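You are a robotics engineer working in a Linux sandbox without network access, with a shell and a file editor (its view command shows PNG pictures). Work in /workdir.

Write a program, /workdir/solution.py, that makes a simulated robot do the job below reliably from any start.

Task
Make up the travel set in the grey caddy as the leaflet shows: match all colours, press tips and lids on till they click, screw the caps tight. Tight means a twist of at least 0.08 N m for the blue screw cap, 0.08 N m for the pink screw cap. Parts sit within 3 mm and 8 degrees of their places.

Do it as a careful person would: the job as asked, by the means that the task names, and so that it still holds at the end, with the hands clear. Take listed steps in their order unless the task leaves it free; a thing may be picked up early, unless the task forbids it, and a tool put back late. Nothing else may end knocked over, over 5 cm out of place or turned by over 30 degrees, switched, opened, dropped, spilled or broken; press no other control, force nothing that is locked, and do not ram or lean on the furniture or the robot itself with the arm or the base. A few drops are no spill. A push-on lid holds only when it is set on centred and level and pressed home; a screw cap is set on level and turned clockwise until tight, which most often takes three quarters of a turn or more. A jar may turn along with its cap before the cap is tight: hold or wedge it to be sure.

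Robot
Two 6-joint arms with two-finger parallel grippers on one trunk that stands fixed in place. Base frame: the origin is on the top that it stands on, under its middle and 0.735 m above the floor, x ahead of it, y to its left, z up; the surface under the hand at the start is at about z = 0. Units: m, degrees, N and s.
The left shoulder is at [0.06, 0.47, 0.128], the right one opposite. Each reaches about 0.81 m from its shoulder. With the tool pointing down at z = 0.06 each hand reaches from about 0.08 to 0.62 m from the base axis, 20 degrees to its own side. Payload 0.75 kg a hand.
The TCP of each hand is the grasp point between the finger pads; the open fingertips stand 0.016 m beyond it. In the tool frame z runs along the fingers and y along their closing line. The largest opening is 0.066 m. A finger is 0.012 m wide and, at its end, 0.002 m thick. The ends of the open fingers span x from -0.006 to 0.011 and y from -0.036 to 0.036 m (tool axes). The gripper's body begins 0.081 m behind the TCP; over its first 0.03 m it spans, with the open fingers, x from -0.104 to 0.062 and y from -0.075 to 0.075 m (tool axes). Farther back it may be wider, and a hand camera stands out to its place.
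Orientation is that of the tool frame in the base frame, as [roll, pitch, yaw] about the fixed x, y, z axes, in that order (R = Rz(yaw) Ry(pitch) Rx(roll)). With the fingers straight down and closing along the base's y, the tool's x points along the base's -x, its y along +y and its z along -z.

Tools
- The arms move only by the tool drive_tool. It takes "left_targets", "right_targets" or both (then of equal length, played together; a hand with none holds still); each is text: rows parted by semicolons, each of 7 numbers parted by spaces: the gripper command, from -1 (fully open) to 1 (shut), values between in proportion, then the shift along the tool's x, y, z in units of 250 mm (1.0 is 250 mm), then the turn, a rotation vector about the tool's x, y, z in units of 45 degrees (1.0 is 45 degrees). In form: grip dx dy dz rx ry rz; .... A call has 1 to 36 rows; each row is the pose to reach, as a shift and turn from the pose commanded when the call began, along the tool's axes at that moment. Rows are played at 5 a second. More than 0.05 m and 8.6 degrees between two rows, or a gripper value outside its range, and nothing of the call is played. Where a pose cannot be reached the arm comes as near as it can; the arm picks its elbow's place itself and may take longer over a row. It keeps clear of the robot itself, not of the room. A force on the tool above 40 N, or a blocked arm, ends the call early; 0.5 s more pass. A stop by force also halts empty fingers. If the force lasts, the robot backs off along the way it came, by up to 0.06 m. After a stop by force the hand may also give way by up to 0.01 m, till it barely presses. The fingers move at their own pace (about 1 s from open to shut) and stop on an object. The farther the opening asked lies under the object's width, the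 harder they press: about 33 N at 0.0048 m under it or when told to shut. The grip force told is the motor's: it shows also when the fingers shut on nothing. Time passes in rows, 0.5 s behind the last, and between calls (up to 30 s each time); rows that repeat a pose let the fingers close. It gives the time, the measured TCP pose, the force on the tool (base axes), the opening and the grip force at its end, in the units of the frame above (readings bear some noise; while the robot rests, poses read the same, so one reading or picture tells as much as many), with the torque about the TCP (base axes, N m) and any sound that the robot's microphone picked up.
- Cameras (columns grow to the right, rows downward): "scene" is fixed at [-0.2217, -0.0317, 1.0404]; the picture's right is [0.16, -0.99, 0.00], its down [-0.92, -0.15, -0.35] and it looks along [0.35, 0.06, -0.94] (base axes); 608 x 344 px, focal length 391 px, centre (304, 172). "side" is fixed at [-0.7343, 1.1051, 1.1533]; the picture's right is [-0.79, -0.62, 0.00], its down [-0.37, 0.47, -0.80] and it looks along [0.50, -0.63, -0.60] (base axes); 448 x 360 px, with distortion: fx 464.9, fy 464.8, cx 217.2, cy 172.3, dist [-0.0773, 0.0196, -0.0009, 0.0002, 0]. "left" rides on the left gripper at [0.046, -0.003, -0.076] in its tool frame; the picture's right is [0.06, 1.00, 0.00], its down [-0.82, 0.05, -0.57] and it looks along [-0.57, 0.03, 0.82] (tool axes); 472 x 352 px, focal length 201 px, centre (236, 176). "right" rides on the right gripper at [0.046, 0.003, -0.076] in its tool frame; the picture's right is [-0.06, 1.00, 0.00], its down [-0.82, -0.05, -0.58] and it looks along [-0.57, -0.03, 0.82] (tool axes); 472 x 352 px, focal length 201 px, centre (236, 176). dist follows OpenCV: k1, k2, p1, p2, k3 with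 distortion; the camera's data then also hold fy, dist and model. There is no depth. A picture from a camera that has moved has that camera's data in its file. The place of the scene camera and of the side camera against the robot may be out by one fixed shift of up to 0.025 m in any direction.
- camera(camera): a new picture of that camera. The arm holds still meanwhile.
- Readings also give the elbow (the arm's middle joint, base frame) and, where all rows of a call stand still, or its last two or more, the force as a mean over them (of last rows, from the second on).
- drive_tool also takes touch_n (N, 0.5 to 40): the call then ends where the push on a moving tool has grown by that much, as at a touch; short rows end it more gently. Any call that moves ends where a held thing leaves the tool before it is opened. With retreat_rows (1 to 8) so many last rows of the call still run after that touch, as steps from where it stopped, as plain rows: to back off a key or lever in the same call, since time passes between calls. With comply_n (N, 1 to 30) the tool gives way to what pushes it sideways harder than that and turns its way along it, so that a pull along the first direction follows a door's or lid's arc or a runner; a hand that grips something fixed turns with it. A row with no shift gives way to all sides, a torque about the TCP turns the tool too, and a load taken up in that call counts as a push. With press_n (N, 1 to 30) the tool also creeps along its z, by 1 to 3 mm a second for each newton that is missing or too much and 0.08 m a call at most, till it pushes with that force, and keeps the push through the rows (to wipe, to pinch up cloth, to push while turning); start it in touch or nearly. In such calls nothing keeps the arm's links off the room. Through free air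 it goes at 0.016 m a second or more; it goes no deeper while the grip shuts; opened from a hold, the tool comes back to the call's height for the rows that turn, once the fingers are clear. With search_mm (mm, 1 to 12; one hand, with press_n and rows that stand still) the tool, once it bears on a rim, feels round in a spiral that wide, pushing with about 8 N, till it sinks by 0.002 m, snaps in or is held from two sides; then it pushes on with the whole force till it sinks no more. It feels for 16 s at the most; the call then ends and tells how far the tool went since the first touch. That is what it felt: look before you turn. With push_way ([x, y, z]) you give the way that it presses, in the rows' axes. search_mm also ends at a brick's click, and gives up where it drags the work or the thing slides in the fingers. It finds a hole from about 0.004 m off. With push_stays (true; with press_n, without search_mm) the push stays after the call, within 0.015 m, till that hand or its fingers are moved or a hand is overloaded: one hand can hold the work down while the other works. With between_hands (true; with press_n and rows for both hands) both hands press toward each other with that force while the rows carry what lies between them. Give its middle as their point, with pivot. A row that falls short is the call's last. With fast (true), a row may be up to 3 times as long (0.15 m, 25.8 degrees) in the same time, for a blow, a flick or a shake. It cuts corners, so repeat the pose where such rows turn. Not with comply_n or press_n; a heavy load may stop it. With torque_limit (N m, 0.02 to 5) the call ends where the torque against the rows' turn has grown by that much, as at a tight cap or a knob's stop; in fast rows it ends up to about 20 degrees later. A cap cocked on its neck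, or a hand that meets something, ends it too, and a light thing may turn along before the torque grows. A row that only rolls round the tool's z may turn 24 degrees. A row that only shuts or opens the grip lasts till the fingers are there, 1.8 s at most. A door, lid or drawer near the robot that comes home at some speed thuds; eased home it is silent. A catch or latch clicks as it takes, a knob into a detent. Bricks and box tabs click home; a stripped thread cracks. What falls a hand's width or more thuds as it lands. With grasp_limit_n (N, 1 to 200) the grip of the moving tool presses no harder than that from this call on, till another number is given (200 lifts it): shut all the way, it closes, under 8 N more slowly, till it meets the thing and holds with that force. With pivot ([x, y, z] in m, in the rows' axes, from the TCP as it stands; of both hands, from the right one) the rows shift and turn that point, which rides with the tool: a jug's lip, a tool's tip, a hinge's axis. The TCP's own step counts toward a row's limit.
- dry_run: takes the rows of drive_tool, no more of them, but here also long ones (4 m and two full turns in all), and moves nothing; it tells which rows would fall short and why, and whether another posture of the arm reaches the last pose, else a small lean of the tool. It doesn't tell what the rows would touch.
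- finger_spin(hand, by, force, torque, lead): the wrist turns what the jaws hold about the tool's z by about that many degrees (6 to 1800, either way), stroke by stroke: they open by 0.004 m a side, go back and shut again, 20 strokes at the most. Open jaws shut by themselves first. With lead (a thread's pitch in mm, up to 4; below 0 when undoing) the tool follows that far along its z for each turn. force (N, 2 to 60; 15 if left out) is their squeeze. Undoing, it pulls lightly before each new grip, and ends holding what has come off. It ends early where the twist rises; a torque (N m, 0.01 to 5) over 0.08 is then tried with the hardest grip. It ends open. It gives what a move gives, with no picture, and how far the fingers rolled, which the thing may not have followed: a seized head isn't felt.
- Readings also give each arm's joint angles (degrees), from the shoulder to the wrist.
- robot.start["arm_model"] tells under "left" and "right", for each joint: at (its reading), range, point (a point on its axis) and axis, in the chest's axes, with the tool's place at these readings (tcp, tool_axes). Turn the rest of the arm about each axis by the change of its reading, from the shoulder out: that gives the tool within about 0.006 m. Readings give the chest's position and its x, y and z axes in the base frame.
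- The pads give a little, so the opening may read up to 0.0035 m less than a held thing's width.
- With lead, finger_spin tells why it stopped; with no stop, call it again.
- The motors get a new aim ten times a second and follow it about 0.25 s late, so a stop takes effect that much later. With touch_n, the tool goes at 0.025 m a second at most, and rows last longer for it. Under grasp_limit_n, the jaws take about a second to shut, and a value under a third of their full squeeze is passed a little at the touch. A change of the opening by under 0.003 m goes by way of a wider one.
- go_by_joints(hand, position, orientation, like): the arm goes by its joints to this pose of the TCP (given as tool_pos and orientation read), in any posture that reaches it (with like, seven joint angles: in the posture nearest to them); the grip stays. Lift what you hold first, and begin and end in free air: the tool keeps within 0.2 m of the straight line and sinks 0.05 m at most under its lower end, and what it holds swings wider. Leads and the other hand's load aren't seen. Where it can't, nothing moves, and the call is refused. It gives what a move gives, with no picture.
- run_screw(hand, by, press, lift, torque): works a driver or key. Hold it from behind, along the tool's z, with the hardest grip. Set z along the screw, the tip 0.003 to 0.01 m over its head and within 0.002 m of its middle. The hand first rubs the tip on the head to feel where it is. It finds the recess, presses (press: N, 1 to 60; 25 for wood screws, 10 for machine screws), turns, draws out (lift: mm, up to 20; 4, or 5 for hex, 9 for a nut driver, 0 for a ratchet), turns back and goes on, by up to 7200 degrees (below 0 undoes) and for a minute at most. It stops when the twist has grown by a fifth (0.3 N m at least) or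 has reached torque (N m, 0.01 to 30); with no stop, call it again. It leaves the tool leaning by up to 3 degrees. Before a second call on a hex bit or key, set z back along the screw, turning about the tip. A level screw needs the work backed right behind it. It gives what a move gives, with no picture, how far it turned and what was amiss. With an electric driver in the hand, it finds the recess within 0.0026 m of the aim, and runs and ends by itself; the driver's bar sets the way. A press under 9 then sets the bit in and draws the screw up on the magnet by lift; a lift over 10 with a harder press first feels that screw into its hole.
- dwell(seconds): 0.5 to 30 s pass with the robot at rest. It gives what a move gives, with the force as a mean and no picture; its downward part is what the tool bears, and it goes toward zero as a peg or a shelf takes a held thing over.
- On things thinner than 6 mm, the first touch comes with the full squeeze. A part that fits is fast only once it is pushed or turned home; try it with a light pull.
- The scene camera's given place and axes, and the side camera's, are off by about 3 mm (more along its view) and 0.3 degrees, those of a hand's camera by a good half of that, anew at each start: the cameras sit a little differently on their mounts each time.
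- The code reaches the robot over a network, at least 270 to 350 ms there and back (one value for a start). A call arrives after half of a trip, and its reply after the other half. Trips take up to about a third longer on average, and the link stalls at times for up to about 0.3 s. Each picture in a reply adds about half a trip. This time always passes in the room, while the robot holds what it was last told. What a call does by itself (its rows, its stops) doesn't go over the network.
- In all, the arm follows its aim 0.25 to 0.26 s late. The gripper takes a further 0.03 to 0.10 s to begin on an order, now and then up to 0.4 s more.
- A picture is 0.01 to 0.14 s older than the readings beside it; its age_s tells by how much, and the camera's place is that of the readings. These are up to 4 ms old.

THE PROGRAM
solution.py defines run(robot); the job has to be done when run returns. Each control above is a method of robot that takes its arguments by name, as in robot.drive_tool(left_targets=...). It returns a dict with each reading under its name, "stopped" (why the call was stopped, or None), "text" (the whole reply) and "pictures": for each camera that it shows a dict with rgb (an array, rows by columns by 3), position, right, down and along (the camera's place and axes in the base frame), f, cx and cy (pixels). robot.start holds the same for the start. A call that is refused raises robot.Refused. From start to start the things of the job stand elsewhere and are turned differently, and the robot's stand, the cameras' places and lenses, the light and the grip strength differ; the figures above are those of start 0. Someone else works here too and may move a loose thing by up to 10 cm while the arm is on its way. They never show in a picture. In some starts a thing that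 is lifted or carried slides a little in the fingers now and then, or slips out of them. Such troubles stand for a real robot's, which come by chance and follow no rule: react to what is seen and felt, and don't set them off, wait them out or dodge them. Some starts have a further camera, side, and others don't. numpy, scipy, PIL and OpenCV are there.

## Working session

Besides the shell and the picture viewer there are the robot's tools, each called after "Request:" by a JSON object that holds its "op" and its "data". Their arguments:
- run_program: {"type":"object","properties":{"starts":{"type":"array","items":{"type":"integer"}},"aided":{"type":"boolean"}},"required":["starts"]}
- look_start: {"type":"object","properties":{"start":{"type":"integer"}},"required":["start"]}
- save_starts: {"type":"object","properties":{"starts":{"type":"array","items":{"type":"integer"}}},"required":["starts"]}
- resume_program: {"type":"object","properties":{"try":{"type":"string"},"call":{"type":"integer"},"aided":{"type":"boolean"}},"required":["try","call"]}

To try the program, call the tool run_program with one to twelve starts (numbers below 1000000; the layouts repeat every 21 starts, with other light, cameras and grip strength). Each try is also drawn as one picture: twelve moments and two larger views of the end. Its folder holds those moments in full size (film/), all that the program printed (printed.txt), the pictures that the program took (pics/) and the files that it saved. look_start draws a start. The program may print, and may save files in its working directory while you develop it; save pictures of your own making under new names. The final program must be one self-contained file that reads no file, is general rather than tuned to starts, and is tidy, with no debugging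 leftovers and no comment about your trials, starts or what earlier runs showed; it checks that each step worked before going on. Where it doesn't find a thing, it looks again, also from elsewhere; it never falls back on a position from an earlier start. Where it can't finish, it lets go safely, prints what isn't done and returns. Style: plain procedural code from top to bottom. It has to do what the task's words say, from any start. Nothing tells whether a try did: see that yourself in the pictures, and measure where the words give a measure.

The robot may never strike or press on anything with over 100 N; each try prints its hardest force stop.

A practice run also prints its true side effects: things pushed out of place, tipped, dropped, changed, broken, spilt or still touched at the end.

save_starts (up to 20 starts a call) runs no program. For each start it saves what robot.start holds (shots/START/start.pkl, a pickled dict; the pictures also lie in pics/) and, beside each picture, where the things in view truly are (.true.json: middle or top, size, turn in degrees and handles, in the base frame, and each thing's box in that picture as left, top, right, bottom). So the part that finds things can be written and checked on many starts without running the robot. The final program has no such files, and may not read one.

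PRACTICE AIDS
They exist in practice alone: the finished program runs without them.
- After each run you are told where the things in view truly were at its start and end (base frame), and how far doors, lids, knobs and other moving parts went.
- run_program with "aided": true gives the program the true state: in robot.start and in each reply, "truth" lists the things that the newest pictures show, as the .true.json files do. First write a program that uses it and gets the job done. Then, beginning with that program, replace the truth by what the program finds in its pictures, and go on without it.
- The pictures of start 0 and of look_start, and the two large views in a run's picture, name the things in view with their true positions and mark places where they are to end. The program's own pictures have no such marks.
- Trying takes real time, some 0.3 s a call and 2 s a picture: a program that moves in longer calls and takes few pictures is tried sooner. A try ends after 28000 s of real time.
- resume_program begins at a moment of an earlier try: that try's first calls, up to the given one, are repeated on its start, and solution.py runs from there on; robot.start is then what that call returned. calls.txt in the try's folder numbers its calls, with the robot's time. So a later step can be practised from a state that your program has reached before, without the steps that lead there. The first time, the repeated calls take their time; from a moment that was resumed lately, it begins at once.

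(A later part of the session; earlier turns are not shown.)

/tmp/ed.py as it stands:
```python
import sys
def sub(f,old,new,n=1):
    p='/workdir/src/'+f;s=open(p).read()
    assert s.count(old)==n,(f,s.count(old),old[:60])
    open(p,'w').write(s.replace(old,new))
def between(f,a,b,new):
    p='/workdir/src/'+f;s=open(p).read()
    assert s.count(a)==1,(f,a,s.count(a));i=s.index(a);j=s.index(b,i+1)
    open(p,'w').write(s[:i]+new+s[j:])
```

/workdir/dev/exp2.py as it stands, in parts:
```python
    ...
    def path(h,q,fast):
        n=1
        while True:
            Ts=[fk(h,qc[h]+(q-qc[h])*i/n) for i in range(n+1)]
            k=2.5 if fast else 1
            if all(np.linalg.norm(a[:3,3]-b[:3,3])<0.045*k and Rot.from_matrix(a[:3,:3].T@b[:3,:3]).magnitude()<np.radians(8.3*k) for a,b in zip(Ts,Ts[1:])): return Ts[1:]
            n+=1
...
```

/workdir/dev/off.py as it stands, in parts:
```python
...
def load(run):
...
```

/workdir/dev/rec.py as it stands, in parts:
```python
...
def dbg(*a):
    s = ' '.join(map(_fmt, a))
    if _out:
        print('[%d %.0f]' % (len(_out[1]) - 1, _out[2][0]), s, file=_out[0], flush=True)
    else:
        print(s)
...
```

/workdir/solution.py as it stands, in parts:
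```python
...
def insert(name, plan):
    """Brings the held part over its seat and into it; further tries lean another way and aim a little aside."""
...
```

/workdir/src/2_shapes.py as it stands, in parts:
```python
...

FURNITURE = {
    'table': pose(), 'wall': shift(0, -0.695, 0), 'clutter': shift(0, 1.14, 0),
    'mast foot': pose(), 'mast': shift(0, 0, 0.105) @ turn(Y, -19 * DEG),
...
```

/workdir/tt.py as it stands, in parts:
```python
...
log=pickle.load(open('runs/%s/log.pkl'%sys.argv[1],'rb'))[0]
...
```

```bash
cd /workdir; for k in 172 174 175 178 179; do echo "--- $k"; grep "TROUBLE\|SLID\|EARLY\|MOVED\|SHOVE (\|pop\|thud\|crack\|REFUSED" runs/039_start$k/dbg.txt | cut -c1-170; done; grep -n "white lid\|reach" runs/039_start179/dbg.txt | cut -c1-200 | head -20; grep -n "case" runs/039_start178/dbg.txt | cut -c1-200 | head -40
```

```text
--- 172
[121 207]   SLID 0.71 31.96 [0.1 1.9 0.1 0.0 -0.0 0.0]
[387 628] TROUBLE green lid the green lid lies otherwise than it seemed
[424 684] TROUBLE green lid the green lid lies otherwise than it seemed
--- 174
[82 137] TROUBLE pink bottle the pink bottle is not where it was
[388 595]   MOVED 51.26 102.93
[388 595] TROUBLE case the fingers do not get round the case
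[403 615]   SLID 0.57 122.58 [-0.7 1.0 0.2 0.1 -0.0 -3.1]
--- 175
[145 224]   SLID 0.53 35.53 [-0.8 0.7 -4.9 0.1 0.1 -0.0]
[146 227] TROUBLE blue tip the left arm was stopped: stopped in row 3 (left hand): the held thing left the tool; the commanded pose is now the measured one
[153 240] TROUBLE pink tip things near the pink tip have moved
[484 742]   SLID 0.44 103.50 [1.6 0.7 0.7 0.9 0.2 -4.2]
[511 780]   SLID 0.58 133.50 [-0.4 0.1 -0.6 0.3 0.1 1.4]
[537 818]   SLID 0.68 163.50 [0.4 -0.0 -1.3 0.2 0.0 0.8]
[544 829] TROUBLE case the case does not go in
[547 836]   SLID 0.47 111.00 [-1.0 0.9 -0.1 -0.3 -0.3 -1.5]
--- 178
[431 671] TROUBLE case the left arm was stopped: stopped in row 1 (left hand): the held thing left the tool; the commanded pose is now the measured one
--- 179
[63 102]   SLID 0.88 106.63 [-0.4 -0.6 1.5 -0.1 0.9 0.0]
[155 233]   SLID 0.74 42.73 [0.4 0.8 -5.7 0.0 0.0 0.0]
[463 678]   SLID 0.53 35.03 [0.4 0.8 -5.0 0.1 -0.0 0.0]
[479 699]   SLID 0.89 47.40 [-3.2 3.9 0.2 16.5 13.8 0.9]
[491 717] TROUBLE white lid the right arm was stopped: out of reach
13:[48 64] found white lid loose ([152.3 -298.3 14.4] 0.14 0.87 0.92)
486:[448 657] ==  white lid loose
487:[448 657] PLAN white lid cost=1.95 effort=0.41 hand=right slant=-0.21 spin=5.76 opening=0.05 release=0.04 turn=-1.83 (0 5.50 1.50 29) from [152.3 -298.3 14.4] 0.14
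489:[450 662]   review white lid 1.00 54.39 [0.1 -0.1 -0.9]
491:[452 664]   loose white lid 1.00 54.80 [-0.7 -0.2 1.2 0.0 0.1 -0.0] tilt 0.01
492:[454 666]   loose white lid 0.82 94.65 [-0.1 -0.1 -0.2 0.0 -0.1 -0.0] tilt 0.05
496:[458 670]   loose white lid 0.65 118.81 [-0.0 -0.1 -0.7 0.0 -0.0 -0.0] tilt 0.08
500:[460 672]   held white lid 0.47 30.79 [0.2 -0.2 -0.0 -0.0 -0.0 -0.0]
501:[463 678]   held white lid 0.23 15.24 [0.3 -0.5 0.0 -0.0 0.0 -0.0]
506:[466 681]   held white lid 0.45 30.18 [-0.4 0.5 -0.0 -0.0 -0.0 -0.0]
520:[479 699]   held white lid 0.44 28.55 [-0.2 0.4 -0.0 -0.0 -0.0 -0.0]
534:[490 715]   held white lid 0.58 30.72 [0.5 0.2 0.0 -0.0 0.0 0.0]
543:[491 717]    > drive_tool right hand out of reach, approached as far as the arm can: row 2 (row 2: the arm would meet the robot's body; short by 0.003 m and 0.0 degrees)
544:[491 717] TROUBLE white lid the right arm was stopped: out of reach
545:[495 726]   held white lid 0.76 41.74 [1.2 0.1 0.0 0.0 0.1 0.0]
546:[496 728]   while putting back: the white lid has slipped out
547:[498 731] ==  white lid lost
548:[501 733]   hunt white lid [321.7 -320.4 5.8] ([310.5 -311.8 4.0] 1.00 1.00 45.98 1)
549:[504 737]   hunt white lid [321.7 -320.4 5.8] ([310.8 -311.6 5.3] 0.89 0.96 112.60 2)
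550:[504 737] ==  white lid loose
12:[48 66] found case loose ([75.7 -122.6 19.4] 7.48 0.86 0.90)
437:[418 654] ==  case loose
438:[418 654] PLAN case cost=0.61 effort=0.56 hand=left slant=0.21 spin=2.62 opening=0.04 release=0.03 turn=0.00 (-18 14 2.50 24) from [75.7 -122.6 19.4] 7.48
440:[420 658]   review case 0.96 239.31 [-0.4 -0.5 0.4]
441:[422 660]   loose case 0.92 245.67 [-0.3 -0.3 -0.3 -0.9 -0.3 0.2] tilt 9.08
442:[424 662]   loose case 0.86 461.78 [0.0 -0.0 0.0 -0.2 0.0 0.1] tilt 9.28
445:[427 666]   loose case 0.79 631.34 [-0.1 0.1 0.2 0.0 0.1 -0.1] tilt 9.28
449:[429 668]   held case 0.62 151.50 [0.5 -0.2 -0.0 0.1 -0.1 1.8]
451:[431 671] TROUBLE case the left arm was stopped: stopped in row 1 (left hand): the held thing left the tool; the commanded pose is now the measured one
452:[433 674] ==  case lost
453:[437 678]   hunt case [75.7 -120.1 49.5] ([77.1 -123.4 19.5] 0.95 0.90 177.65 1)
454:[440 683]   hunt case [77.1 -123.4 19.5] ([77.0 -123.6 19.0] 0.90 0.95 316.29 2)
455:[440 683] ==  case loose
456:[440 683] PLAN case cost=1.41 effort=0.49 hand=left slant=0.00 spin=0.79 opening=0.04 release=0.03 turn=0.00 (18 14 2.50 24) from [77.0 -123.6 19.0] 7.76
458:[442 687]   review case 0.97 243.71 [0.1 0.7 0.2]
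459:[444 689]   loose case 0.84 229.31 [0.0 -0.0 0.2 -0.2 0.1 -0.1] tilt 7.72
460:[446 691]   loose case 0.83 455.95 [-0.0 0.0 0.3 0.0 0.1 -0.1] tilt 7.73
464:[451 697]   loose case 0.75 611.17 [0.0 -0.1 -0.0 -0.1 0.2 -0.1] tilt 7.81
468:[453 699]   held case 0.61 155.50 [-0.1 0.3 -0.1 -0.1 0.2 0.3]
469:[456 705]   held case 0.79 203.12 [0.1 0.1 0.1 -0.0 -0.2 0.2]
472:[459 709]   held case 0.75 189.61 [0.0 0.1 0.0 -0.0 -0.3 0.1]
482:[468 722]   in seat case 0.84 229.67 free 231.17 [0.0 -0.0 -0.0 -0.1 -0.0 -0.0] [-0.1 -0.5 -0.5 -0.0 -0.3 -0.3]
483:[468 722] CHECKPOINT case call 468
504:[488 750]   host case 0.96 147.49 [-0.3 -0.6 -0.1 -0.1 0.2 -0.1]
508:[491 754]   host case 0.80 129.00 [-0.3 -0.5 -0.1 0.3 0.4 -0.1]
522:[504 773]   host case 0.80 148.50 [-0.0 -0.5 -0.1 -0.1 0.1 0.1]
561:[544 830]   host case 0.95 166.09 [0.2 -0.3 -0.1 0.0 0.1 0.2]
565:[547 834]   host case 0.83 57.00 [0.3 -0.2 0.0 -0.1 0.2 0.3]
581:[563 858]   host case 0.84 64.50 [0.1 -0.2 0.0 -0.0 0.2 0.1]
665:[631 952]   in seat case 0.97 86.86 free 86.88 [0.1 0.0 -0.7 -2.2 1.3 -0.1] [-0.3 -0.7 -0.2 -0.3 -0.6 -0.1]
667:[631 952]   host case 0.97 85.54 [-0.4 -0.6 0.0 0.1 -0.2 -0.0]
670:[631 952]   host case 0.97 85.54 [-0.4 -0.6 -0.0 0.1 -0.1 -0.1]
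680:[631 952] CHECKPOINT case call 631
```

```bash
cd /workdir; cat > /tmp/e2.py <<'EOF'
import sys; sys.path.insert(0,'/tmp')
from ed import *
sub('2_shapes.py',"""FURNITURE = {
""","""# What the arms always keep clear of; the clutter is whatever stands on the table's far left end.
FURNITURE = {
""")
EOF
python /tmp/e2.py; rm -rf /tmp/src_bak14; cp -r src /tmp/src_bak14; cat mkfinal.sh; ./mkfinal.sh; grep -n "dbg\|pickle\|open(" solution.py | head; python -m pyflakes solution.py 2>&1 | head
```

```text
#!/bin/bash
cd /workdir; cat src/[0-9]_*.py | grep -v '^ *dbg\(_truth\|_checkpoint\)\?(.*)$' > ${1:-solution.py}; python -m py_compile ${1:-solution.py} && wc -l ${1:-solution.py}; grep -n "dbg\|rel(" ${1:-solution.py}
2418 solution.py
python3.13: No module named pyflakes
```

Request:
{"op": "run_program", "data": {"starts": [180,181,182,183,184,185,186,187,188,189,190,191]}}

```text
start 180: the program ran to its end; ended at 823 s after 538 calls; force stops 0; side effects: none; picture: runs/040_start180/film.png
truly, at the start (base frame, m): travel caddy middle [0.15, -0.043, 0.014], turned -90.0 degrees; blue dropper bottle middle [0.009, 0.324, 0.033], turned -158.0 degrees; pink dropper bottle middle [0.142, 0.056, 0.034], turned -90.0 degrees; flat lens case middle [0.04, -0.144, 0.012], turned -3.0 degrees; pocket mirror middle [0.206, -0.245, 0.037], turned -90.0 degrees; lens applicator middle [0.181, 0.174, 0.038], turned -88.0 degrees; blue dropper tip middle [0.24, 0.178, 0.006], turned 71.0 degrees; blue screw cap middle [0.106, 0.324, 0.016], turned -38.0 degrees; pink dropper tip middle [0.247, -0.061, 0.012], turned 89.0 degrees; pink screw cap middle [0.147, 0.256, 0.024], turned -54.0 degrees; white press lid middle [0.225, -0.32, 0.014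], turned -59.0 degrees; green press lid middle [0.393, -0.321, 0.006], turned -156.0 degrees; travel set leaflet middle [0.383, -0.023, 0.133], turned -89.0 degrees; first travel set parts board middle [0.116, 0.172, 0.01], turned -88.0 degrees; second travel set parts board middle [0.14, -0.245, 0.011], turned -90.0 degrees
truly, at the end (base frame, m): travel caddy middle [0.149, -0.037, 0.014], turned -89.0 degrees; blue dropper bottle middle [0.172, 0.019, 0.041], turned 91.0 degrees; pink dropper bottle middle [0.173, -0.035, 0.041], turned 179.0 degrees; flat lens case middle [0.122, -0.009, 0.031], turned -90.0 degrees; pocket mirror middle [0.177, -0.089, 0.039], turned -89.0 degrees; lens applicator middle [0.125, -0.09, 0.038], turned -35.0 degrees; blue dropper tip middle [0.172, 0.019, 0.079], turned 22.0 degrees; blue screw cap middle [0.172, 0.019, 0.079], turned 37.0 degrees; pink dropper tip middle [0.173, -0.035, 0.079], turned -25.0 degrees; pink screw cap middle [0.173, -0.035, 0.079], turned 10.0 degrees; white press lid middle [0.122, 0.009, 0.037], turned 127.0 degrees; green press lid middle [0.122, -0.027, 0.037], turned -138.0 degrees; second travel set parts board middle [0.14, -0.245, 0.011], turned -90.0 degrees; first travel set parts board middle [0.116, 0.172, 0.01], turned -88.0 degrees; travel set leaflet middle [0.383, -0.023, 0.133], turned -89.0 degrees
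The travel set is made up.

start 181: the program ran to its end; ended at 830 s after 564 calls; force stops 0; side effects: none; picture: runs/040_start181/film.png
truly, at the start (base frame, m): travel caddy middle [0.137, 0.0, 0.014], turned -85.0 degrees; blue dropper bottle middle [0.271, 0.225, 0.031], turned -177.0 degrees; pink dropper bottle middle [0.132, 0.367, 0.033], turned -63.0 degrees; flat lens case middle [0.072, -0.289, 0.017], turned 38.0 degrees; pocket mirror middle [0.214, -0.212, 0.037], turned -89.0 degrees; lens applicator middle [0.205, 0.225, 0.038], turned -90.0 degrees; blue dropper tip middle [0.007, 0.252, 0.006], turned -99.0 degrees; blue screw cap middle [0.055, 0.202, 0.024], turned 24.0 degrees; pink screw cap middle [0.121, 0.141, 0.024], turned 36.0 degrees; white press lid middle [0.242, -0.055, 0.006], turned -93.0 degrees; green press lid middle [0.238, 0.066, 0.006], turned 164.0 degrees; travel set leaflet middle [0.374, 0.036, 0.133], turned -90.0 degrees; first travel set parts board middle [0.14, 0.225, 0.01], turned -90.0 degrees; second travel set parts board middle [0.148, -0.213, 0.011], turned -89.0 degrees
truly, at the end (base frame, m): travel caddy middle [0.14, 0.003, 0.014], turned -86.0 degrees; blue dropper bottle middle [0.159, 0.061, 0.041], turned 3.0 degrees; pink dropper bottle middle [0.163, 0.007, 0.041], turned 3.0 degrees; flat lens case middle [0.112, 0.031, 0.031], turned -86.0 degrees; pocket mirror middle [0.169, -0.047, 0.039], turned -86.0 degrees; lens applicator middle [0.12, -0.051, 0.038], turned -165.0 degrees; blue dropper tip middle [0.159, 0.061, 0.079], turned -56.0 degrees; blue screw cap middle [0.159, 0.061, 0.079], turned -77.0 degrees; pink screw cap middle [0.163, 0.007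, 0.079], turned -112.0 degrees; white press lid middle [0.11, 0.049, 0.037], turned -110.0 degrees; green press lid middle [0.113, 0.013, 0.037], turned 172.0 degrees; first travel set parts board middle [0.139, 0.226, 0.01], turned -90.0 degrees; second travel set parts board middle [0.148, -0.213, 0.011], turned -89.0 degrees; travel set leaflet middle [0.374, 0.036, 0.133], turned -90.0 degrees
The travel set is made up.

start 182: the program ran to its end; ended at 814 s after 541 calls; force stops 0; side effects: none; picture: runs/040_start182/film.png
truly, at the start (base frame, m): travel caddy middle [0.167, -0.08, 0.014], turned 1.0 degrees; blue dropper bottle middle [0.205, 0.214, 0.041], turned -120.0 degrees; pink dropper bottle middle [0.076, 0.257, 0.041], turned 119.0 degrees; flat lens case middle [0.205, -0.318, 0.017], turned 87.0 degrees; pocket mirror middle [0.207, -0.24, 0.037], turned -91.0 degrees; lens applicator middle [0.205, 0.175, 0.038], turned -90.0 degrees; blue dropper tip middle [0.266, 0.251, 0.006], turned -35.0 degrees; blue screw cap middle [-0.055, 0.075, 0.016], turned -117.0 degrees; pink dropper tip middle [0.14, 0.301, 0.012], turned -13.0 degrees; pink screw cap middle [0.243, 0.041, 0.016], turned -165.0 degrees; white press lid middle [0.155, 0.044, 0.006], turned 161.0 degrees; green press lid middle [0.0, -0.116, 0.006], turned 158.0 degrees; travel set leaflet middle [0.386, -0.005, 0.133], turned -86.0 degrees; first travel set parts board middle [0.14, 0.175, 0.01], turned -90.0 degrees; second travel set parts board middle [0.141, -0.239, 0.011], turned -91.0 degrees
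truly, at the end (base frame, m): travel caddy middle [0.169, -0.081, 0.014], turned 1.0 degrees; blue dropper bottle middle [0.112, -0.058, 0.041], turned 179.0 degrees; pink dropper bottle middle [0.166, -0.057, 0.041], turned -180.0 degrees; flat lens case middle [0.141, -0.107, 0.031], turned 1.0 degrees; pocket mirror middle [0.22, -0.054, 0.039], turned 2.0 degrees; lens applicator middle [0.222, -0.104, 0.038], turned 8.0 degrees; blue dropper tip middle [0.112, -0.058, 0.079], turned 54.0 degrees; blue screw cap middle [0.112, -0.058, 0.079], turned 161.0 degrees; pink dropper tip middle [0.166, -0.057, 0.079], turned 131.0 degrees; pink screw cap middle [0.166, -0.057, 0.079], turned 174.0 degrees; white press lid middle [0.123, -0.107, 0.037], turned -109.0 degrees; green press lid middle [0.159, -0.107, 0.037], turned 59.0 degrees; second travel set parts board middle [0.141, -0.239, 0.011], turned -91.0 degrees; first travel set parts board middle [0.14, 0.176, 0.01], turned -90.0 degrees; travel set leaflet middle [0.386, -0.005, 0.133], turned -86.0 degrees
The travel set is made up.

start 183: the program ran to its end; ended at 824 s after 554 calls; force stops 0; side effects: none; picture: runs/040_start183/film.png
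truly, at the start (base frame, m): travel caddy middle [0.141, -0.028, 0.014], turned -92.0 degrees; blue dropper bottle middle [0.043, 0.132, 0.041], turned 12.0 degrees; pink dropper bottle middle [0.231, 0.348, 0.033], turned -112.0 degrees; flat lens case middle [0.018, -0.265, 0.009], turned -88.0 degrees; pocket mirror middle [0.206, -0.245, 0.037], turned -90.0 degrees; lens applicator middle [0.205, 0.175, 0.038], turned -90.0 degrees; blue dropper tip middle [0.086, 0.321, 0.012], turned 39.0 degrees; blue screw cap middle [0.136, 0.321, 0.016], turned 99.0 degrees; pink dropper tip middle [0.266, 0.283, 0.006], turned 118.0 degrees; pink screw cap middle [0.263, 0.237, 0.011], turned 92.0 degrees; white press lid middle [0.009, -0.131, 0.006], turned -42.0 degrees; green press lid middle [0.139, -0.313, 0.014], turned -105.0 degrees; second travel set parts board middle [0.14, -0.245, 0.011], turned -90.0 degrees; first travel set parts board middle [0.14, 0.175, 0.01], turned -90.0 degrees; travel set leaflet middle [0.367, -0.04, 0.133], turned -92.0 degrees
truly, at the end (base frame, m): travel caddy middle [0.143, -0.024, 0.014], turned -92.0 degrees; blue dropper bottle middle [0.169, 0.031, 0.041], turned -2.0 degrees; pink dropper bottle middle [0.167, -0.023, 0.041], turned -2.0 degrees; flat lens case middle [0.118, 0.005, 0.031], turned -92.0 degrees; pocket mirror middle [0.169, -0.077, 0.039], turned -92.0 degrees; lens applicator middle [0.118, -0.076, 0.038], turned 112.0 degrees; blue dropper tip middle [0.169, 0.031, 0.079], turned -14.0 degrees; blue screw cap middle [0.169, 0.031, 0.079], turned -68.0 degrees; pink dropper tip middle [0.167, -0.023, 0.079], turned 55.0 degrees; pink screw cap middle [0.167, -0.023, 0.079], turned -4.0 degrees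; white press lid middle [0.118, 0.023, 0.037], turned -106.0 degrees; green press lid middle [0.117, -0.013, 0.037], turned 131.0 degrees; second travel set parts board middle [0.14, -0.245, 0.011], turned -90.0 degrees; first travel set parts board middle [0.14, 0.176, 0.01], turned -90.0 degrees; travel set leaflet middle [0.367, -0.04, 0.133], turned -92.0 degrees
The travel set is made up.

start 184: the program ran to its end; ended at 780 s after 508 calls; force stops 0; side effects: none; picture: runs/040_start184/film.png
truly, at the start (base frame, m): travel caddy middle [0.158, -0.056, 0.014], turned -89.0 degrees; blue dropper bottle middle [0.179, 0.135, 0.041], turned 178.0 degrees; pink dropper bottle middle [0.223, 0.059, 0.033], turned 175.0 degrees; flat lens case middle [0.021, -0.262, 0.014], turned -50.0 degrees; pocket mirror middle [0.206, -0.245, 0.037], turned -90.0 degrees; lens applicator middle [0.205, 0.175, 0.038], turned -90.0 degrees; blue screw cap middle [0.125, 0.311, 0.016], turned 107.0 degrees; pink dropper tip middle [0.218, 0.23, 0.02], turned -139.0 degrees; pink screw cap middle [0.067, 0.197, 0.024], turned -40.0 degrees; white press lid middle [0.102, -0.266, 0.014], turned -52.0 degrees; green press lid middle [0.196, -0.339, 0.011], turned -132.0 degrees; second travel set parts board middle [0.14, -0.245, 0.011], turned -90.0 degrees
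truly, at the end (base frame, m): travel caddy middle [0.16, -0.051, 0.014], turned -90.0 degrees; blue dropper bottle middle [0.183, 0.005, 0.041], turned 179.0 degrees; pink dropper bottle middle [0.184, -0.049, 0.041], turned 177.0 degrees; flat lens case middle [0.133, -0.022, 0.031], turned -90.0 degrees; pocket mirror middle [0.186, -0.103, 0.039], turned -89.0 degrees; lens applicator middle [0.136, -0.103, 0.038], turned -123.0 degrees; blue screw cap middle [0.183, 0.005, 0.079], turned 37.0 degrees; pink dropper tip middle [0.184, -0.049, 0.079], turned 116.0 degrees; pink screw cap middle [0.184, -0.049, 0.079], turned -20.0 degrees; white press lid middle [0.133, -0.004, 0.037], turned -29.0 degrees; green press lid middle [0.133, -0.04, 0.037], turned -81.0 degrees; second travel set parts board middle [0.14, -0.245, 0.011], turned -90.0 degrees; first travel set parts board middle [0.138, 0.176, 0.01], turned -89.0 degrees; travel set leaflet middle [0.371, -0.01, 0.133], turned -90.0 degrees
The travel set is made up.

start 185: the program ran to its end; ended at 875 s after 559 calls; force stops 0; side effects: none; picture: runs/040_start185/film.png
truly, at the start (base frame, m): travel caddy middle [0.151, -0.042, 0.014], turned -90.0 degrees; blue dropper bottle middle [-0.009, 0.279, 0.013], turned -75.0 degrees; pink dropper bottle middle [0.226, 0.389, 0.033], turned 116.0 degrees; flat lens case middle [0.021, -0.156, 0.013], turned 122.0 degrees; pocket mirror middle [0.206, -0.245, 0.037], turned -90.0 degrees; lens applicator middle [0.205, 0.175, 0.038], turned -90.0 degrees; blue dropper tip middle [0.18, 0.059, 0.006], turned 117.0 degrees; blue screw cap middle [0.032, 0.317, 0.016], turned 159.0 degrees; pink dropper tip middle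 [0.142, 0.32, 0.012], turned -63.0 degrees; pink screw cap middle [0.002, 0.166, 0.016], turned -119.0 degrees; white press lid middle [0.094, -0.338, 0.011], turned -166.0 degrees; green press lid middle [0.204, -0.303, 0.014], turned -62.0 degrees; travel set leaflet middle [0.387, 0.016, 0.133], turned -89.0 degrees; first travel set parts board middle [0.14, 0.175, 0.01], turned -90.0 degrees; second travel set parts board middle [0.14, -0.245, 0.011], turned -90.0 degrees
truly, at the end (base frame, m): travel caddy middle [0.148, -0.032, 0.014], turned -95.0 degrees; blue dropper bottle middle [0.177, 0.021, 0.041], turned -96.0 degrees; pink dropper bottle middle [0.172, -0.032, 0.041], turned 174.0 degrees; flat lens case middle [0.125, -0.002, 0.031], turned -95.0 degrees; pocket mirror middle [0.169, -0.087, 0.039], turned -94.0 degrees; lens applicator middle [0.119, -0.082, 0.038], turned -123.0 degrees; blue dropper tip middle [0.177, 0.021, 0.079], turned -138.0 degrees; blue screw cap middle [0.177, 0.021, 0.079], turned -5.0 degrees; pink dropper tip middle [0.172, -0.032, 0.079], turned 53.0 degrees; pink screw cap middle [0.172, -0.032, 0.079], turned 56.0 degrees; white press lid middle [0.127, 0.016, 0.037], turned 143.0 degrees; green press lid middle [0.123, -0.02, 0.037], turned 64.0 degrees; second travel set parts board middle [0.14, -0.245, 0.011], turned -90.0 degrees; first travel set parts board middle [0.139, 0.175, 0.01], turned -90.0 degrees; travel set leaflet middle [0.387, 0.016, 0.133], turned -89.0 degrees
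The travel set is made up.

start 186: the program ran to its end; ended at 832 s after 547 calls; force stops 0; side effects: none; picture: runs/040_start186/film.png
truly, at the start (base frame, m): travel caddy middle [0.136, -0.046, 0.014], turned -88.0 degrees; blue dropper bottle middle [-0.041, 0.072, 0.033], turned -75.0 degrees; pink dropper bottle middle [0.055, 0.231, 0.041], turned -55.0 degrees; flat lens case middle [0.018, -0.202, 0.009], turned 103.0 degrees; pocket mirror middle [0.21, -0.252, 0.037], turned -91.0 degrees; lens applicator middle [0.205, 0.175, 0.038], turned -90.0 degrees; blue dropper tip middle [0.22, -0.039, 0.012], turned -156.0 degrees; blue screw cap middle [-0.047, 0.207, 0.016], turned -151.0 degrees; pink dropper tip middle [0.269, 0.1, 0.007], turned -66.0 degrees; pink screw cap middle [0.105, 0.23, 0.024], turned 169.0 degrees; white press lid middle [0.156, -0.269, 0.014], turned -106.0 degrees; green press lid middle [0.237, -0.115, 0.006], turned 86.0 degrees; travel set leaflet middle [0.382, -0.035, 0.133], turned -88.0 degrees; second travel set parts board middle [0.144, -0.251, 0.011], turned -91.0 degrees; first travel set parts board middle [0.14, 0.175, 0.01], turned -90.0 degrees
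truly, at the end (base frame, m): travel caddy middle [0.139, -0.042, 0.014], turned -89.0 degrees; blue dropper bottle middle [0.162, 0.014, 0.041], turned -180.0 degrees; pink dropper bottle middle [0.163, -0.039, 0.041], turned -2.0 degrees; flat lens case middle [0.112, -0.013, 0.031], turned -89.0 degrees; pocket mirror middle [0.165, -0.094, 0.039], turned -89.0 degrees; lens applicator middle [0.115, -0.094, 0.038], turned -93.0 degrees; blue dropper tip middle [0.162, 0.014, 0.079], turned 87.0 degrees; blue screw cap middle [0.162, 0.014, 0.079], turned 129.0 degrees; pink dropper tip middle [0.163, -0.039, 0.079], turned 35.0 degrees; pink screw cap middle [0.163, -0.039, 0.079], turned 53.0 degrees; white press lid middle [0.112, 0.005, 0.037], turned 11.0 degrees; green press lid middle [0.112, -0.031, 0.037], turned 74.0 degrees; second travel set parts board middle [0.142, -0.251, 0.011], turned -91.0 degrees; first travel set parts board middle [0.14, 0.175, 0.01], turned -90.0 degrees; travel set leaflet middle [0.382, -0.035, 0.133], turned -88.0 degrees
The travel set is made up.

start 187: the program ran to its end; ended at 1323 s after 795 calls; force stops 0; side effects: ts blue tip on the floor; picture: runs/040_start187/film.png
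truly, at the start (base frame, m): travel caddy middle [0.138, -0.053, 0.014], turned -91.0 degrees; blue dropper bottle middle [0.035, 0.131, 0.041], turned 77.0 degrees; pink dropper bottle middle [0.227, -0.099, 0.033], turned 150.0 degrees; flat lens case middle [0.048, -0.253, 0.019], turned 5.0 degrees; pocket mirror middle [0.206, -0.245, 0.037], turned -90.0 degrees; lens applicator middle [0.197, 0.167, 0.038], turned -93.0 degrees; blue dropper tip middle [-0.002, 0.244, 0.012], turned -144.0 degrees; blue screw cap middle [0.136, 0.297, 0.011], turned -1.0 degrees; pink dropper tip middle [0.116, 0.14, 0.02], turned -2.0 degrees; pink screw cap middle [0.133, 0.055, 0.011], turned -4.0 degrees; white press lid middle [0.038, -0.151, 0.01], turned -25.0 degrees; green press lid middle [0.16, -0.214, 0.014], turned -96.0 degrees; travel set leaflet middle [0.392, 0.029, 0.133], turned -86.0 degrees; second travel set parts board middle [0.14, -0.245, 0.011], turned -90.0 degrees; first travel set parts board middle [0.132, 0.17, 0.01], turned -93.0 degrees
truly, at the end (base frame, m): travel caddy middle [0.139, -0.05, 0.014], turned -90.0 degrees; blue dropper bottle middle [0.164, 0.006, 0.041], turned -1.0 degrees; pink dropper bottle middle [0.163, -0.048, 0.041], turned -3.0 degrees; flat lens case middle [0.113, -0.021, 0.031], turned -90.0 degrees; pocket mirror middle [0.165, -0.102, 0.039], turned -90.0 degrees; lens applicator middle [0.115, -0.102, 0.038], turned -149.0 degrees; blue dropper tip middle [0.014, 0.189, -0.728], turned 162.0 degrees; blue screw cap middle [0.136, 0.297, 0.011], turned -1.0 degrees; pink dropper tip middle [0.163, -0.048, 0.079], turned 128.0 degrees; pink screw cap middle [0.163, -0.048, 0.079], turned 11.0 degrees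; white press lid middle [0.113, -0.003, 0.037], turned 119.0 degrees; green press lid middle [0.113, -0.039, 0.037], turned 162.0 degrees; second travel set parts board middle [0.139, -0.245, 0.011], turned -90.0 degrees; first travel set parts board middle [0.132, 0.171, 0.01], turned -92.0 degrees; travel set leaflet middle [0.392, 0.029, 0.133], turned -86.0 degrees
blue tip: the left arm was stopped: stopped in row 10 (left hand): the held thing left the tool; the commanded pose is now the measured one
blue tip: the blue tip is not to be seen
blue tip: the blue tip is not to be seen
blue tip: the blue tip is not where it was
blue tip: the blue tip is not to be seen
pink cap: the pink cap is upside down
Not done: blue tip, blue cap

start 188: the program ran to its end; ended at 844 s after 567 calls; force stops 0; side effects: none; picture: runs/040_start188/film.png
truly, at the start (base frame, m): travel caddy middle [0.129, -0.036, 0.014], turned -87.0 degrees; blue dropper bottle middle [-0.029, 0.086, 0.033], turned -71.0 degrees; pink dropper bottle middle [-0.014, 0.235, 0.033], turned 31.0 degrees; flat lens case middle [0.189, -0.371, 0.014], turned 65.0 degrees; pocket mirror middle [0.211, -0.266, 0.037], turned -96.0 degrees; lens applicator middle [0.205, 0.175, 0.038], turned -90.0 degrees; blue dropper tip middle [0.25, 0.069, 0.012], turned 55.0 degrees; blue screw cap middle [0.151, 0.257, 0.024], turned 64.0 degrees; pink dropper tip middle [0.215, 0.147, 0.02], turned -83.0 degrees; pink screw cap middle [0.23, 0.253, 0.024], turned 139.0 degrees; white press lid middle [-0.002, -0.08, 0.006], turned 13.0 degrees; green press lid middle [0.173, -0.245, 0.014], turned 150.0 degrees; travel set leaflet middle [0.389, -0.015, 0.133], turned -93.0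 degrees; second travel set parts board middle [0.145, -0.259, 0.011], turned -96.0 degrees; first travel set parts board middle [0.14, 0.175, 0.01], turned -90.0 degrees
truly, at the end (base frame, m): travel caddy middle [0.131, -0.031, 0.014], turned -87.0 degrees; blue dropper bottle middle [0.152, 0.026, 0.041], turned -87.0 degrees; pink dropper bottle middle [0.155, -0.028, 0.041], turned -179.0 degrees; flat lens case middle [0.104, -0.004, 0.031], turned -87.0 degrees; pocket mirror middle [0.16, -0.082, 0.039], turned -86.0 degrees; lens applicator middle [0.11, -0.084, 0.038], turned 119.0 degrees; blue dropper tip middle [0.152, 0.026, 0.079], turned 6.0 degrees; blue screw cap middle [0.152, 0.026, 0.079], turned -132.0 degrees; pink dropper tip middle [0.155, -0.028, 0.079], turned 27.0 degrees; pink screw cap middle [0.155, -0.028, 0.079], turned 116.0 degrees; white press lid middle [0.103, 0.014, 0.037], turned -6.0 degrees; green press lid middle [0.105, -0.022, 0.037], turned 152.0 degrees; second travel set parts board middle [0.145, -0.259, 0.011], turned -96.0 degrees; first travel set parts board middle [0.14, 0.176, 0.01], turned -90.0 degrees; travel set leaflet middle [0.389, -0.015, 0.133], turned -93.0 degrees
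blue bottle: the left arm was stopped: stopped in row 10 (left hand): the held thing left the tool; the commanded pose is now the measured one
The travel set is made up.

start 189: the program ran to its end; ended at 861 s after 585 calls; force stops 0; side effects: none; picture: runs/040_start189/film.png
truly, at the start (base frame, m): travel caddy middle [0.13, -0.046, 0.014], turned -90.0 degrees; blue dropper bottle middle [0.154, 0.168, 0.041], turned -92.0 degrees; pink dropper bottle middle [0.218, 0.138, 0.041], turned -52.0 degrees; flat lens case middle [0.088, -0.326, 0.017], turned -17.0 degrees; pocket mirror middle [0.206, -0.245, 0.037], turned -90.0 degrees; lens applicator middle [0.191, 0.175, 0.038], turned -83.0 degrees; blue dropper tip middle [0.008, 0.262, 0.012], turned -26.0 degrees; blue screw cap middle [0.242, -0.016, 0.016], turned 165.0 degrees; pink dropper tip middle [0.233, 0.184, 0.012], turned 163.0 degrees; pink screw cap middle [0.226, 0.383, 0.016], turned 120.0 degrees; white press lid middle [0.153, -0.167, 0.014], turned -131.0 degrees; green press lid middle [-0.004, -0.104, 0.006], turned 149.0 degrees; travel set leaflet middle [0.391, -0.043, 0.133], turned -85.0 degrees; first travel set parts board middle [0.126, 0.167, 0.01], turned -83.0 degrees; second travel set parts board middle [0.14, -0.245, 0.011], turned -90.0 degrees
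truly, at the end (base frame, m): travel caddy middle [0.133, -0.042, 0.014], turned -91.0 degrees; blue dropper bottle middle [0.158, 0.014, 0.041], turned 177.0 degrees; pink dropper bottle middle [0.157, -0.04, 0.041], turned -94.0 degrees; flat lens case middle [0.108, -0.012, 0.031], turned -91.0 degrees; pocket mirror middle [0.158, -0.094, 0.039], turned -91.0 degrees; lens applicator middle [0.109, -0.094, 0.038], turned -128.0 degrees; blue dropper tip middle [0.158, 0.014, 0.079], turned 103.0 degrees; blue screw cap middle [0.158, 0.014, 0.079], turned 119.0 degrees; pink dropper tip middle [0.157, -0.04, 0.079], turned -179.0 degrees; pink screw cap middle [0.157, -0.04, 0.079], turned -75.0 degrees; white press lid middle [0.108, 0.006, 0.037], turned 96.0 degrees; green press lid middle [0.107, -0.03, 0.037], turned -50.0 degrees; second travel set parts board middle [0.14, -0.245, 0.011], turned -90.0 degrees; first travel set parts board middle [0.126, 0.168, 0.01], turned -83.0 degrees; travel set leaflet middle [0.391, -0.043, 0.133], turned -85.0 degrees
case: the right arm was stopped: stopped in row 10 (right hand): the held thing left the tool; the commanded pose is now the measured one
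The travel set is made up.

start 190: the program ran to its end; ended at 853 s after 568 calls; force stops 0; side effects: none; picture: runs/040_start190/film.png
truly, at the start (base frame, m): travel caddy middle [0.14, -0.04, 0.014], turned -90.0 degrees; blue dropper bottle middle [0.23, 0.122, 0.041], turned 160.0 degrees; pink dropper bottle middle [-0.036, 0.183, 0.033], turned -28.0 degrees; flat lens case middle [0.023, -0.208, 0.012], turned -138.0 degrees; pocket mirror middle [0.214, -0.271, 0.037], turned -79.0 degrees; lens applicator middle [0.205, 0.175, 0.038], turned -90.0 degrees; blue dropper tip middle [0.168, 0.222, 0.02], turned -150.0 degrees; blue screw cap middle [0.173, 0.102, 0.024], turned 53.0 degrees; pink dropper tip middle [0.05, 0.331, 0.012], turned 135.0 degrees; pink screw cap middle [0.211, 0.254, 0.024], turned -35.0 degrees; white press lid middle [-0.004, -0.35, 0.006], turned 178.0 degrees; green press lid middle [0.237, 0.002, 0.006], turned 152.0 degrees; travel set leaflet middle [0.382, -0.03, 0.133], turned -91.0 degrees; first travel set parts board middle [0.14, 0.175, 0.01], turned -90.0 degrees; second travel set parts board middle [0.149, -0.284, 0.011], turned -79.0 degrees
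truly, at the end (base frame, m): travel caddy middle [0.14, -0.037, 0.014], turned -91.0 degrees; blue dropper bottle middle [0.165, 0.018, 0.041], turned -3.0 degrees; pink dropper bottle middle [0.164, -0.036, 0.041], turned -3.0 degrees; flat lens case middle [0.115, -0.008, 0.031], turned -91.0 degrees; pocket mirror middle [0.165, -0.09, 0.039], turned -91.0 degrees; lens applicator middle [0.115, -0.088, 0.038], turned -174.0 degrees; blue dropper tip middle [0.165, 0.018, 0.079], turned -150.0 degrees; blue screw cap middle [0.165, 0.018, 0.079], turned -14.0 degrees; pink dropper tip middle [0.164, -0.036, 0.079], turned -88.0 degrees; pink screw cap middle [0.164, -0.036, 0.079], turned 149.0 degrees; white press lid middle [0.116, 0.01, 0.037], turned -38.0 degrees; green press lid middle [0.115, -0.026, 0.037], turned -19.0 degrees; second travel set parts board middle [0.149, -0.284, 0.011], turned -79.0 degrees; first travel set parts board middle [0.139, 0.176, 0.01], turned -90.0 degrees; travel set leaflet middle [0.382, -0.03, 0.133], turned -91.0 degrees
The travel set is made up.

start 191: the program ran to its end; ended at 807 s after 533 calls; force stops 0; side effects: none; picture: runs/040_start191/film.png
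truly, at the start (base frame, m): travel caddy middle [0.137, -0.044, 0.014], turned -84.0 degrees; blue dropper bottle middle [0.137, 0.098, 0.041], turned 47.0 degrees; pink dropper bottle middle [0.043, 0.226, 0.041], turned 75.0 degrees; flat lens case middle [0.256, -0.341, 0.009], turned -110.0 degrees; pocket mirror middle [0.206, -0.245, 0.037], turned -90.0 degrees; lens applicator middle [0.205, 0.175, 0.038], turned -90.0 degrees; blue dropper tip middle [0.23, -0.038, 0.012], turned -80.0 degrees; blue screw cap middle [0.223, 0.237, 0.024], turned 46.0 degrees; pink dropper tip middle [0.231, -0.083, 0.012], turned -170.0 degrees; pink screw cap middle [0.118, 0.209, 0.024], turned 150.0 degrees; white press lid middle [-0.011, -0.106, 0.006], turned -77.0 degrees; green press lid middle [-0.031, -0.173, 0.006], turned 129.0 degrees; travel set leaflet middle [0.359, -0.035, 0.133], turned -90.0 degrees; first travel set parts board middle [0.14, 0.175, 0.01], turned -90.0 degrees; second travel set parts board middle [0.14, -0.245, 0.011], turned -90.0 degrees
truly, at the end (base frame, m): travel caddy middle [0.14, -0.036, 0.014], turned -85.0 degrees; blue dropper bottle middle [0.158, 0.022, 0.041], turned 95.0 degrees; pink dropper bottle middle [0.163, -0.032, 0.041], turned -87.0 degrees; flat lens case middle [0.112, -0.01, 0.031], turned -85.0 degrees; pocket mirror middle [0.17, -0.086, 0.039], turned -85.0 degrees; lens applicator middle [0.12, -0.09, 0.038], turned -31.0 degrees; blue dropper tip middle [0.158, 0.022, 0.079], turned 177.0 degrees; blue screw cap middle [0.158, 0.022, 0.079], turned -56.0 degrees; pink dropper tip middle [0.163, -0.032, 0.079], turned -74.0 degrees; pink screw cap middle [0.163, -0.032, 0.079], turned 6.0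 degrees; white press lid middle [0.11, 0.008, 0.037], turned 104.0 degrees; green press lid middle [0.113, -0.028, 0.037], turned -79.0 degrees; second travel set parts board middle [0.139, -0.245, 0.011], turned -90.0 degrees; first travel set parts board middle [0.14, 0.175, 0.01], turned -90.0 degrees; travel set leaflet middle [0.359, -0.035, 0.133], turned -90.0 degrees
The travel set is made up.
```

View /workdir/runs/040_start187/film.png

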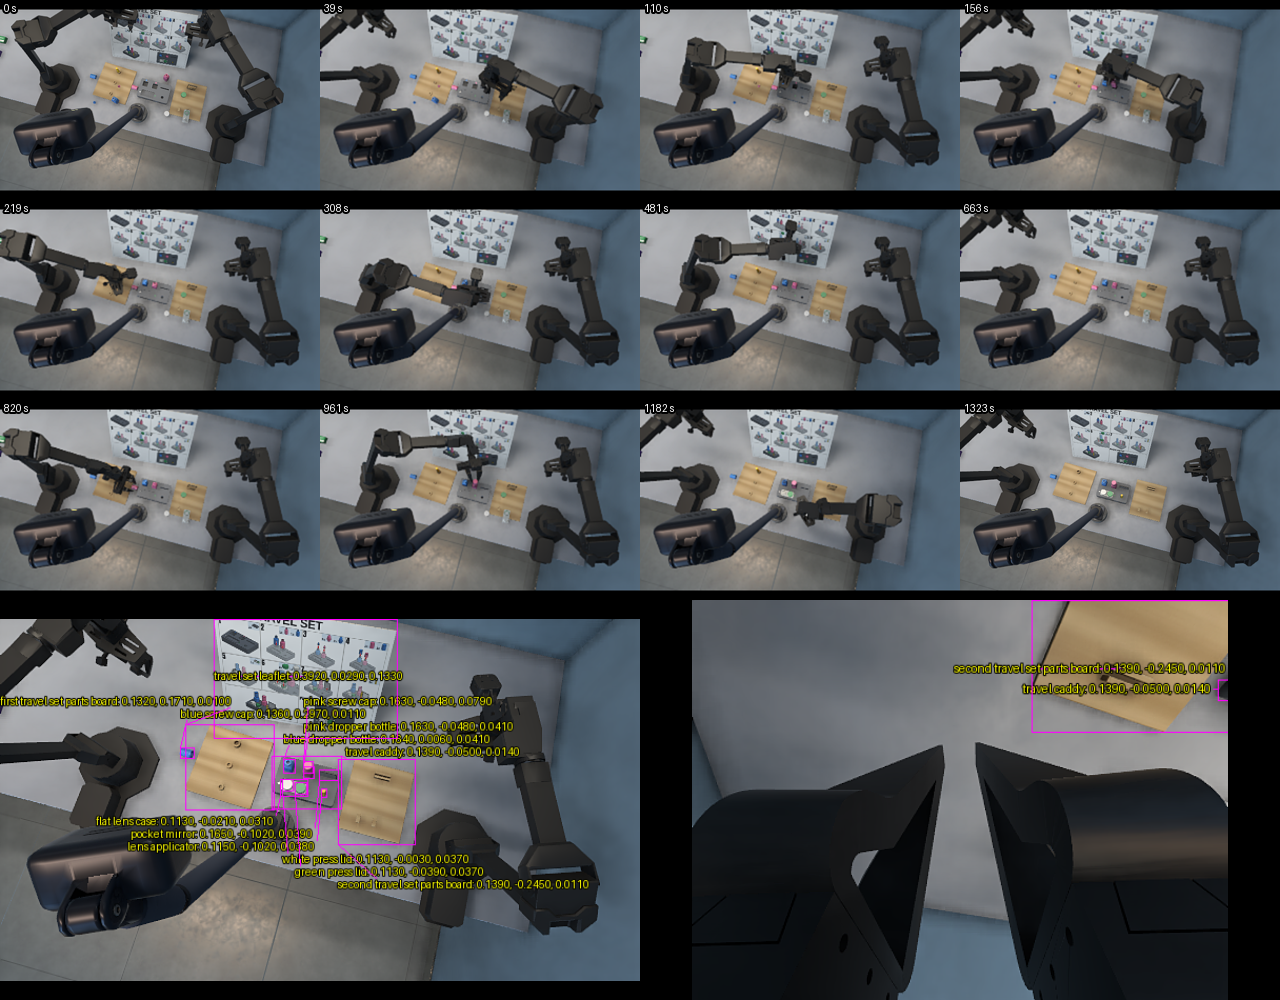

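```bash
cd /workdir; ls runs/040_start187 runs/040_start187/pics | head -70 | tr '\n' ' '; sed -n 104,135p runs/040_start187/calls.txt | tr '\n' ';'; cat dev/rec.py
```

```text
runs/040_start187: calls.txt film film.png pics printed.txt solution.py  runs/040_start187/pics: 000_left.json 000_left.png 000_right.json 000_right.png 000_scene.json 000_scene.png 000_side.json 000_side.png 008_left.json 008_left.png 012_left.json 012_left.png 016_left.json 016_left.png 019_left.json 019_left.png 023_left.json 023_left.png 026_left.json 026_left.png 030_left.json 030_left.png 035_right.json 035_right.png 038_right.json 038_right.png 042_right.json 042_right.png 045_right.json 045_right.png 049_right.json 049_right.png 053_right.json 053_right.png 057_right.json 057_right.png 061_left.json 061_left.png 063_left.json 063_left.png 065_left.json 065_left.png 069_left.json 069_left.png 071_left.json 071_left.png 075_left.json 075_left.png 079_left.json 079_left.png 096_left.json 096_left.png 100_right.json 100_right.png 102_right.json 102_right.png 104_right.json 104_right.png 106_right.json 106_right.png 109_right.json 104 170.7 s drive_tool;105 172.3 s drive_tool;106 173.7 s drive_tool;107 175.0 s drive_tool;108 176.3 s drive_tool;109 178.2 s drive_tool;110 178.6 s camera;111 183.6 s drive_tool;112 186.0 s drive_tool;113 186.3 s camera;114 188.0 s drive_tool;115 188.4 s camera;116 190.1 s drive_tool;117 190.4 s camera;118 192.2 s drive_tool;119 193.6 s drive_tool;120 194.0 s camera;121 196.7 s drive_tool;122 197.8 s drive_tool;123 198.2 s camera;124 200.2 s drive_tool;125 203.1 s drive_tool;126 204.3 s drive_tool;127 207.6 s go_by_joints;128 209.3 s drive_tool;129 209.6 s camera;130 211.4 s drive_tool;131 211.9 s camera;132 213.6 s drive_tool;133 214.0 s camera;134 215.7 s drive_tool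;135 216.1 s camera;

# ======== development only
import pickle as _pickle, time as _time, traceback as _tb
_out = []
_snap = {}
def _fmt(x):
    if isinstance(x, np.ndarray): return '[' + ' '.join('%.1f' % v for v in (x.ravel() if x.ndim < 2 else np.r_[x[:3, 3] * 1000, lean(x) / DEG])) + ']'
    if isinstance(x, float): return '%.2f' % x
    if isinstance(x, dict): return ' '.join('%s=%s' % (k, _fmt(v)) for k, v in x.items())
    if isinstance(x, (tuple, list)): return '(' + ' '.join(map(_fmt, x)) + ')'
    return str(x)
def dbg(*a):
    s = ' '.join(map(_fmt, a))
    if _out:
        print('[%d %.0f]' % (len(_out[1]) - 1, _out[2][0]), s, file=_out[0], flush=True)
    else:
        print(s)
def _slim(r):
    r = dict(r)
    if r.get('pictures'):
        r['pictures'] = {k: {a: b for a, b in p.items() if a != 'rgb'} for k, p in r['pictures'].items()}
    return r
class _Rec:
    def __init__(s, robot):
        s.r = robot; s.start = robot.start; s.Refused = robot.Refused
    def __getattr__(s, name):
        def call(**k):
            try:
                r = getattr(s.r, name)(**k)
            except s.r.Refused as e:
                dbg('REFUSED', name, str(e)[:300]); _out[3].append((len(_out[1]), name, str(e))); raise
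            _out[1].append((name, k, _slim(r)))
            if name == 'camera':
                _snap[len(_out[1]) - 1] = _pickle.loads(_pickle.dumps((place, status, arms)))
            _out[2][0] = r.get('t', _out[2][0])
            extra = [l for l in r['text'].split('\n') if l and not l.startswith(('left_', 'right_', 'chest', 't:', 'stops so far', 'right joints', 'left joints'))]
            if name != 'camera' and (extra or r['stopped']) and not (name == 'dry_run' and 'short' not in r['text']):
                dbg('   >', name, ' | '.join(extra)[:400])
            return r
        return call
_job = run
def run(robot):
    _out[:] = [open('dbg.txt', 'w'), [('start', {}, dict(robot.start))], [0.0], []]
    t0, c0 = _time.time(), _time.process_time()
    try:
        (globals().get('experiment') or _job)(_Rec(robot))
    except Exception:
        dbg(_tb.format_exc()); print(_tb.format_exc()[-600:])
    dbg('real %.0f cpu %.0f' % (_time.time() - t0, _time.process_time() - c0))
    _pickle.dump(_snap, open('snap.pkl', 'wb'))
    _pickle.dump((_out[1], _out[3]), open('log.pkl', 'wb'))
```

```bash
cd /workdir; cat > /tmp/t123.py <<'EOF'
import glob,re,pickle,numpy as np
for f in sorted(glob.glob('runs/0[23]*/dbg.txt')):
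    run=f.split('/')[1]
    if int(run[:3])<23: continue
    L=open(f).read().split('\n')
    ev=[i for i,l in enumerate(L) if 'TROUBLE' in l and 'left the tool' in l]
    if not ev: continue
    try: log=pickle.load(open(f.replace('dbg.txt','log.pkl'),'rb'))[0]
    except Exception: continue
    for i in ev:
        c=int(L[i][1:].split()[0]); name=re.search(r'TROUBLE (.*?) the (left|right) arm',L[i]); hand=name.group(2); name=name.group(1)
        p=np.array(log[c][2][hand+'_tool_pos']); p0=np.array(log[c-1][2][hand+'_tool_pos'])
        n=log[c][1][hand+'_targets'].count(';')+1
        nx=next((l for l in L[i:] if 'PLAN '+name in l and 'from' in l),None)
        q=np.array(re.search(r'from \[(.*?)\]',nx).group(1).split(),float)/1000 if nx else None
        print(run,name.ljust(12),'fast' if log[c][1].get('fast') else 'slow',n,'from',p0.round(2),'at',p.round(2),'rest',None if q is None else q.round(2),None if q is None else '%.2f'%np.linalg.norm((q-p)[:2]))
EOF
python /tmp/t123.py
```

```text
023_start13 blue bottle  fast 19 from [0.27 0.23 0.07] at [0.34 0.37 0.15] rest [0.23 0.31 0.02] 0.13
023_start13 pink bottle  fast 10 from [0.13 0.36 0.08] at [0.18 0.13 0.18] rest [0.18 0.35 0.01] 0.22
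023_start13 pink bottle  fast 23 from [0.37 0.43 0.05] at [0.3  0.33 0.24] rest None None
023_start13 applicator   fast 8 from [0.21 0.23 0.08] at [ 0.14 -0.03  0.15] rest [0.2  0.09 0.01] 0.13
023_start17 case         fast 15 from [ 0.01 -0.15  0.06] at [ 0.09 -0.08  0.18] rest [-0.02 -0.08  0.01] 0.11
023_start8 blue cap     fast 12 from [0.18 0.32 0.06] at [ 0.15 -0.08  0.14] rest [0.23 0.06 0.02] 0.16
023_start8 pink cap     slow 4 from [ 0.15 -0.03  0.09] at [ 0.15 -0.03  0.09] rest None NoneTraceback (most recent call last):
  File "/tmp/t123.py", line 12, in <module>
    p=np.array(log[c][2][hand+'_tool_pos']); p0=np.array(log[c-1][2][hand+'_tool_pos'])
                                                         ~~~~~~~~~~~^^^^^^^^^^^^^^^^^^
KeyError: 'right_tool_pos'
```

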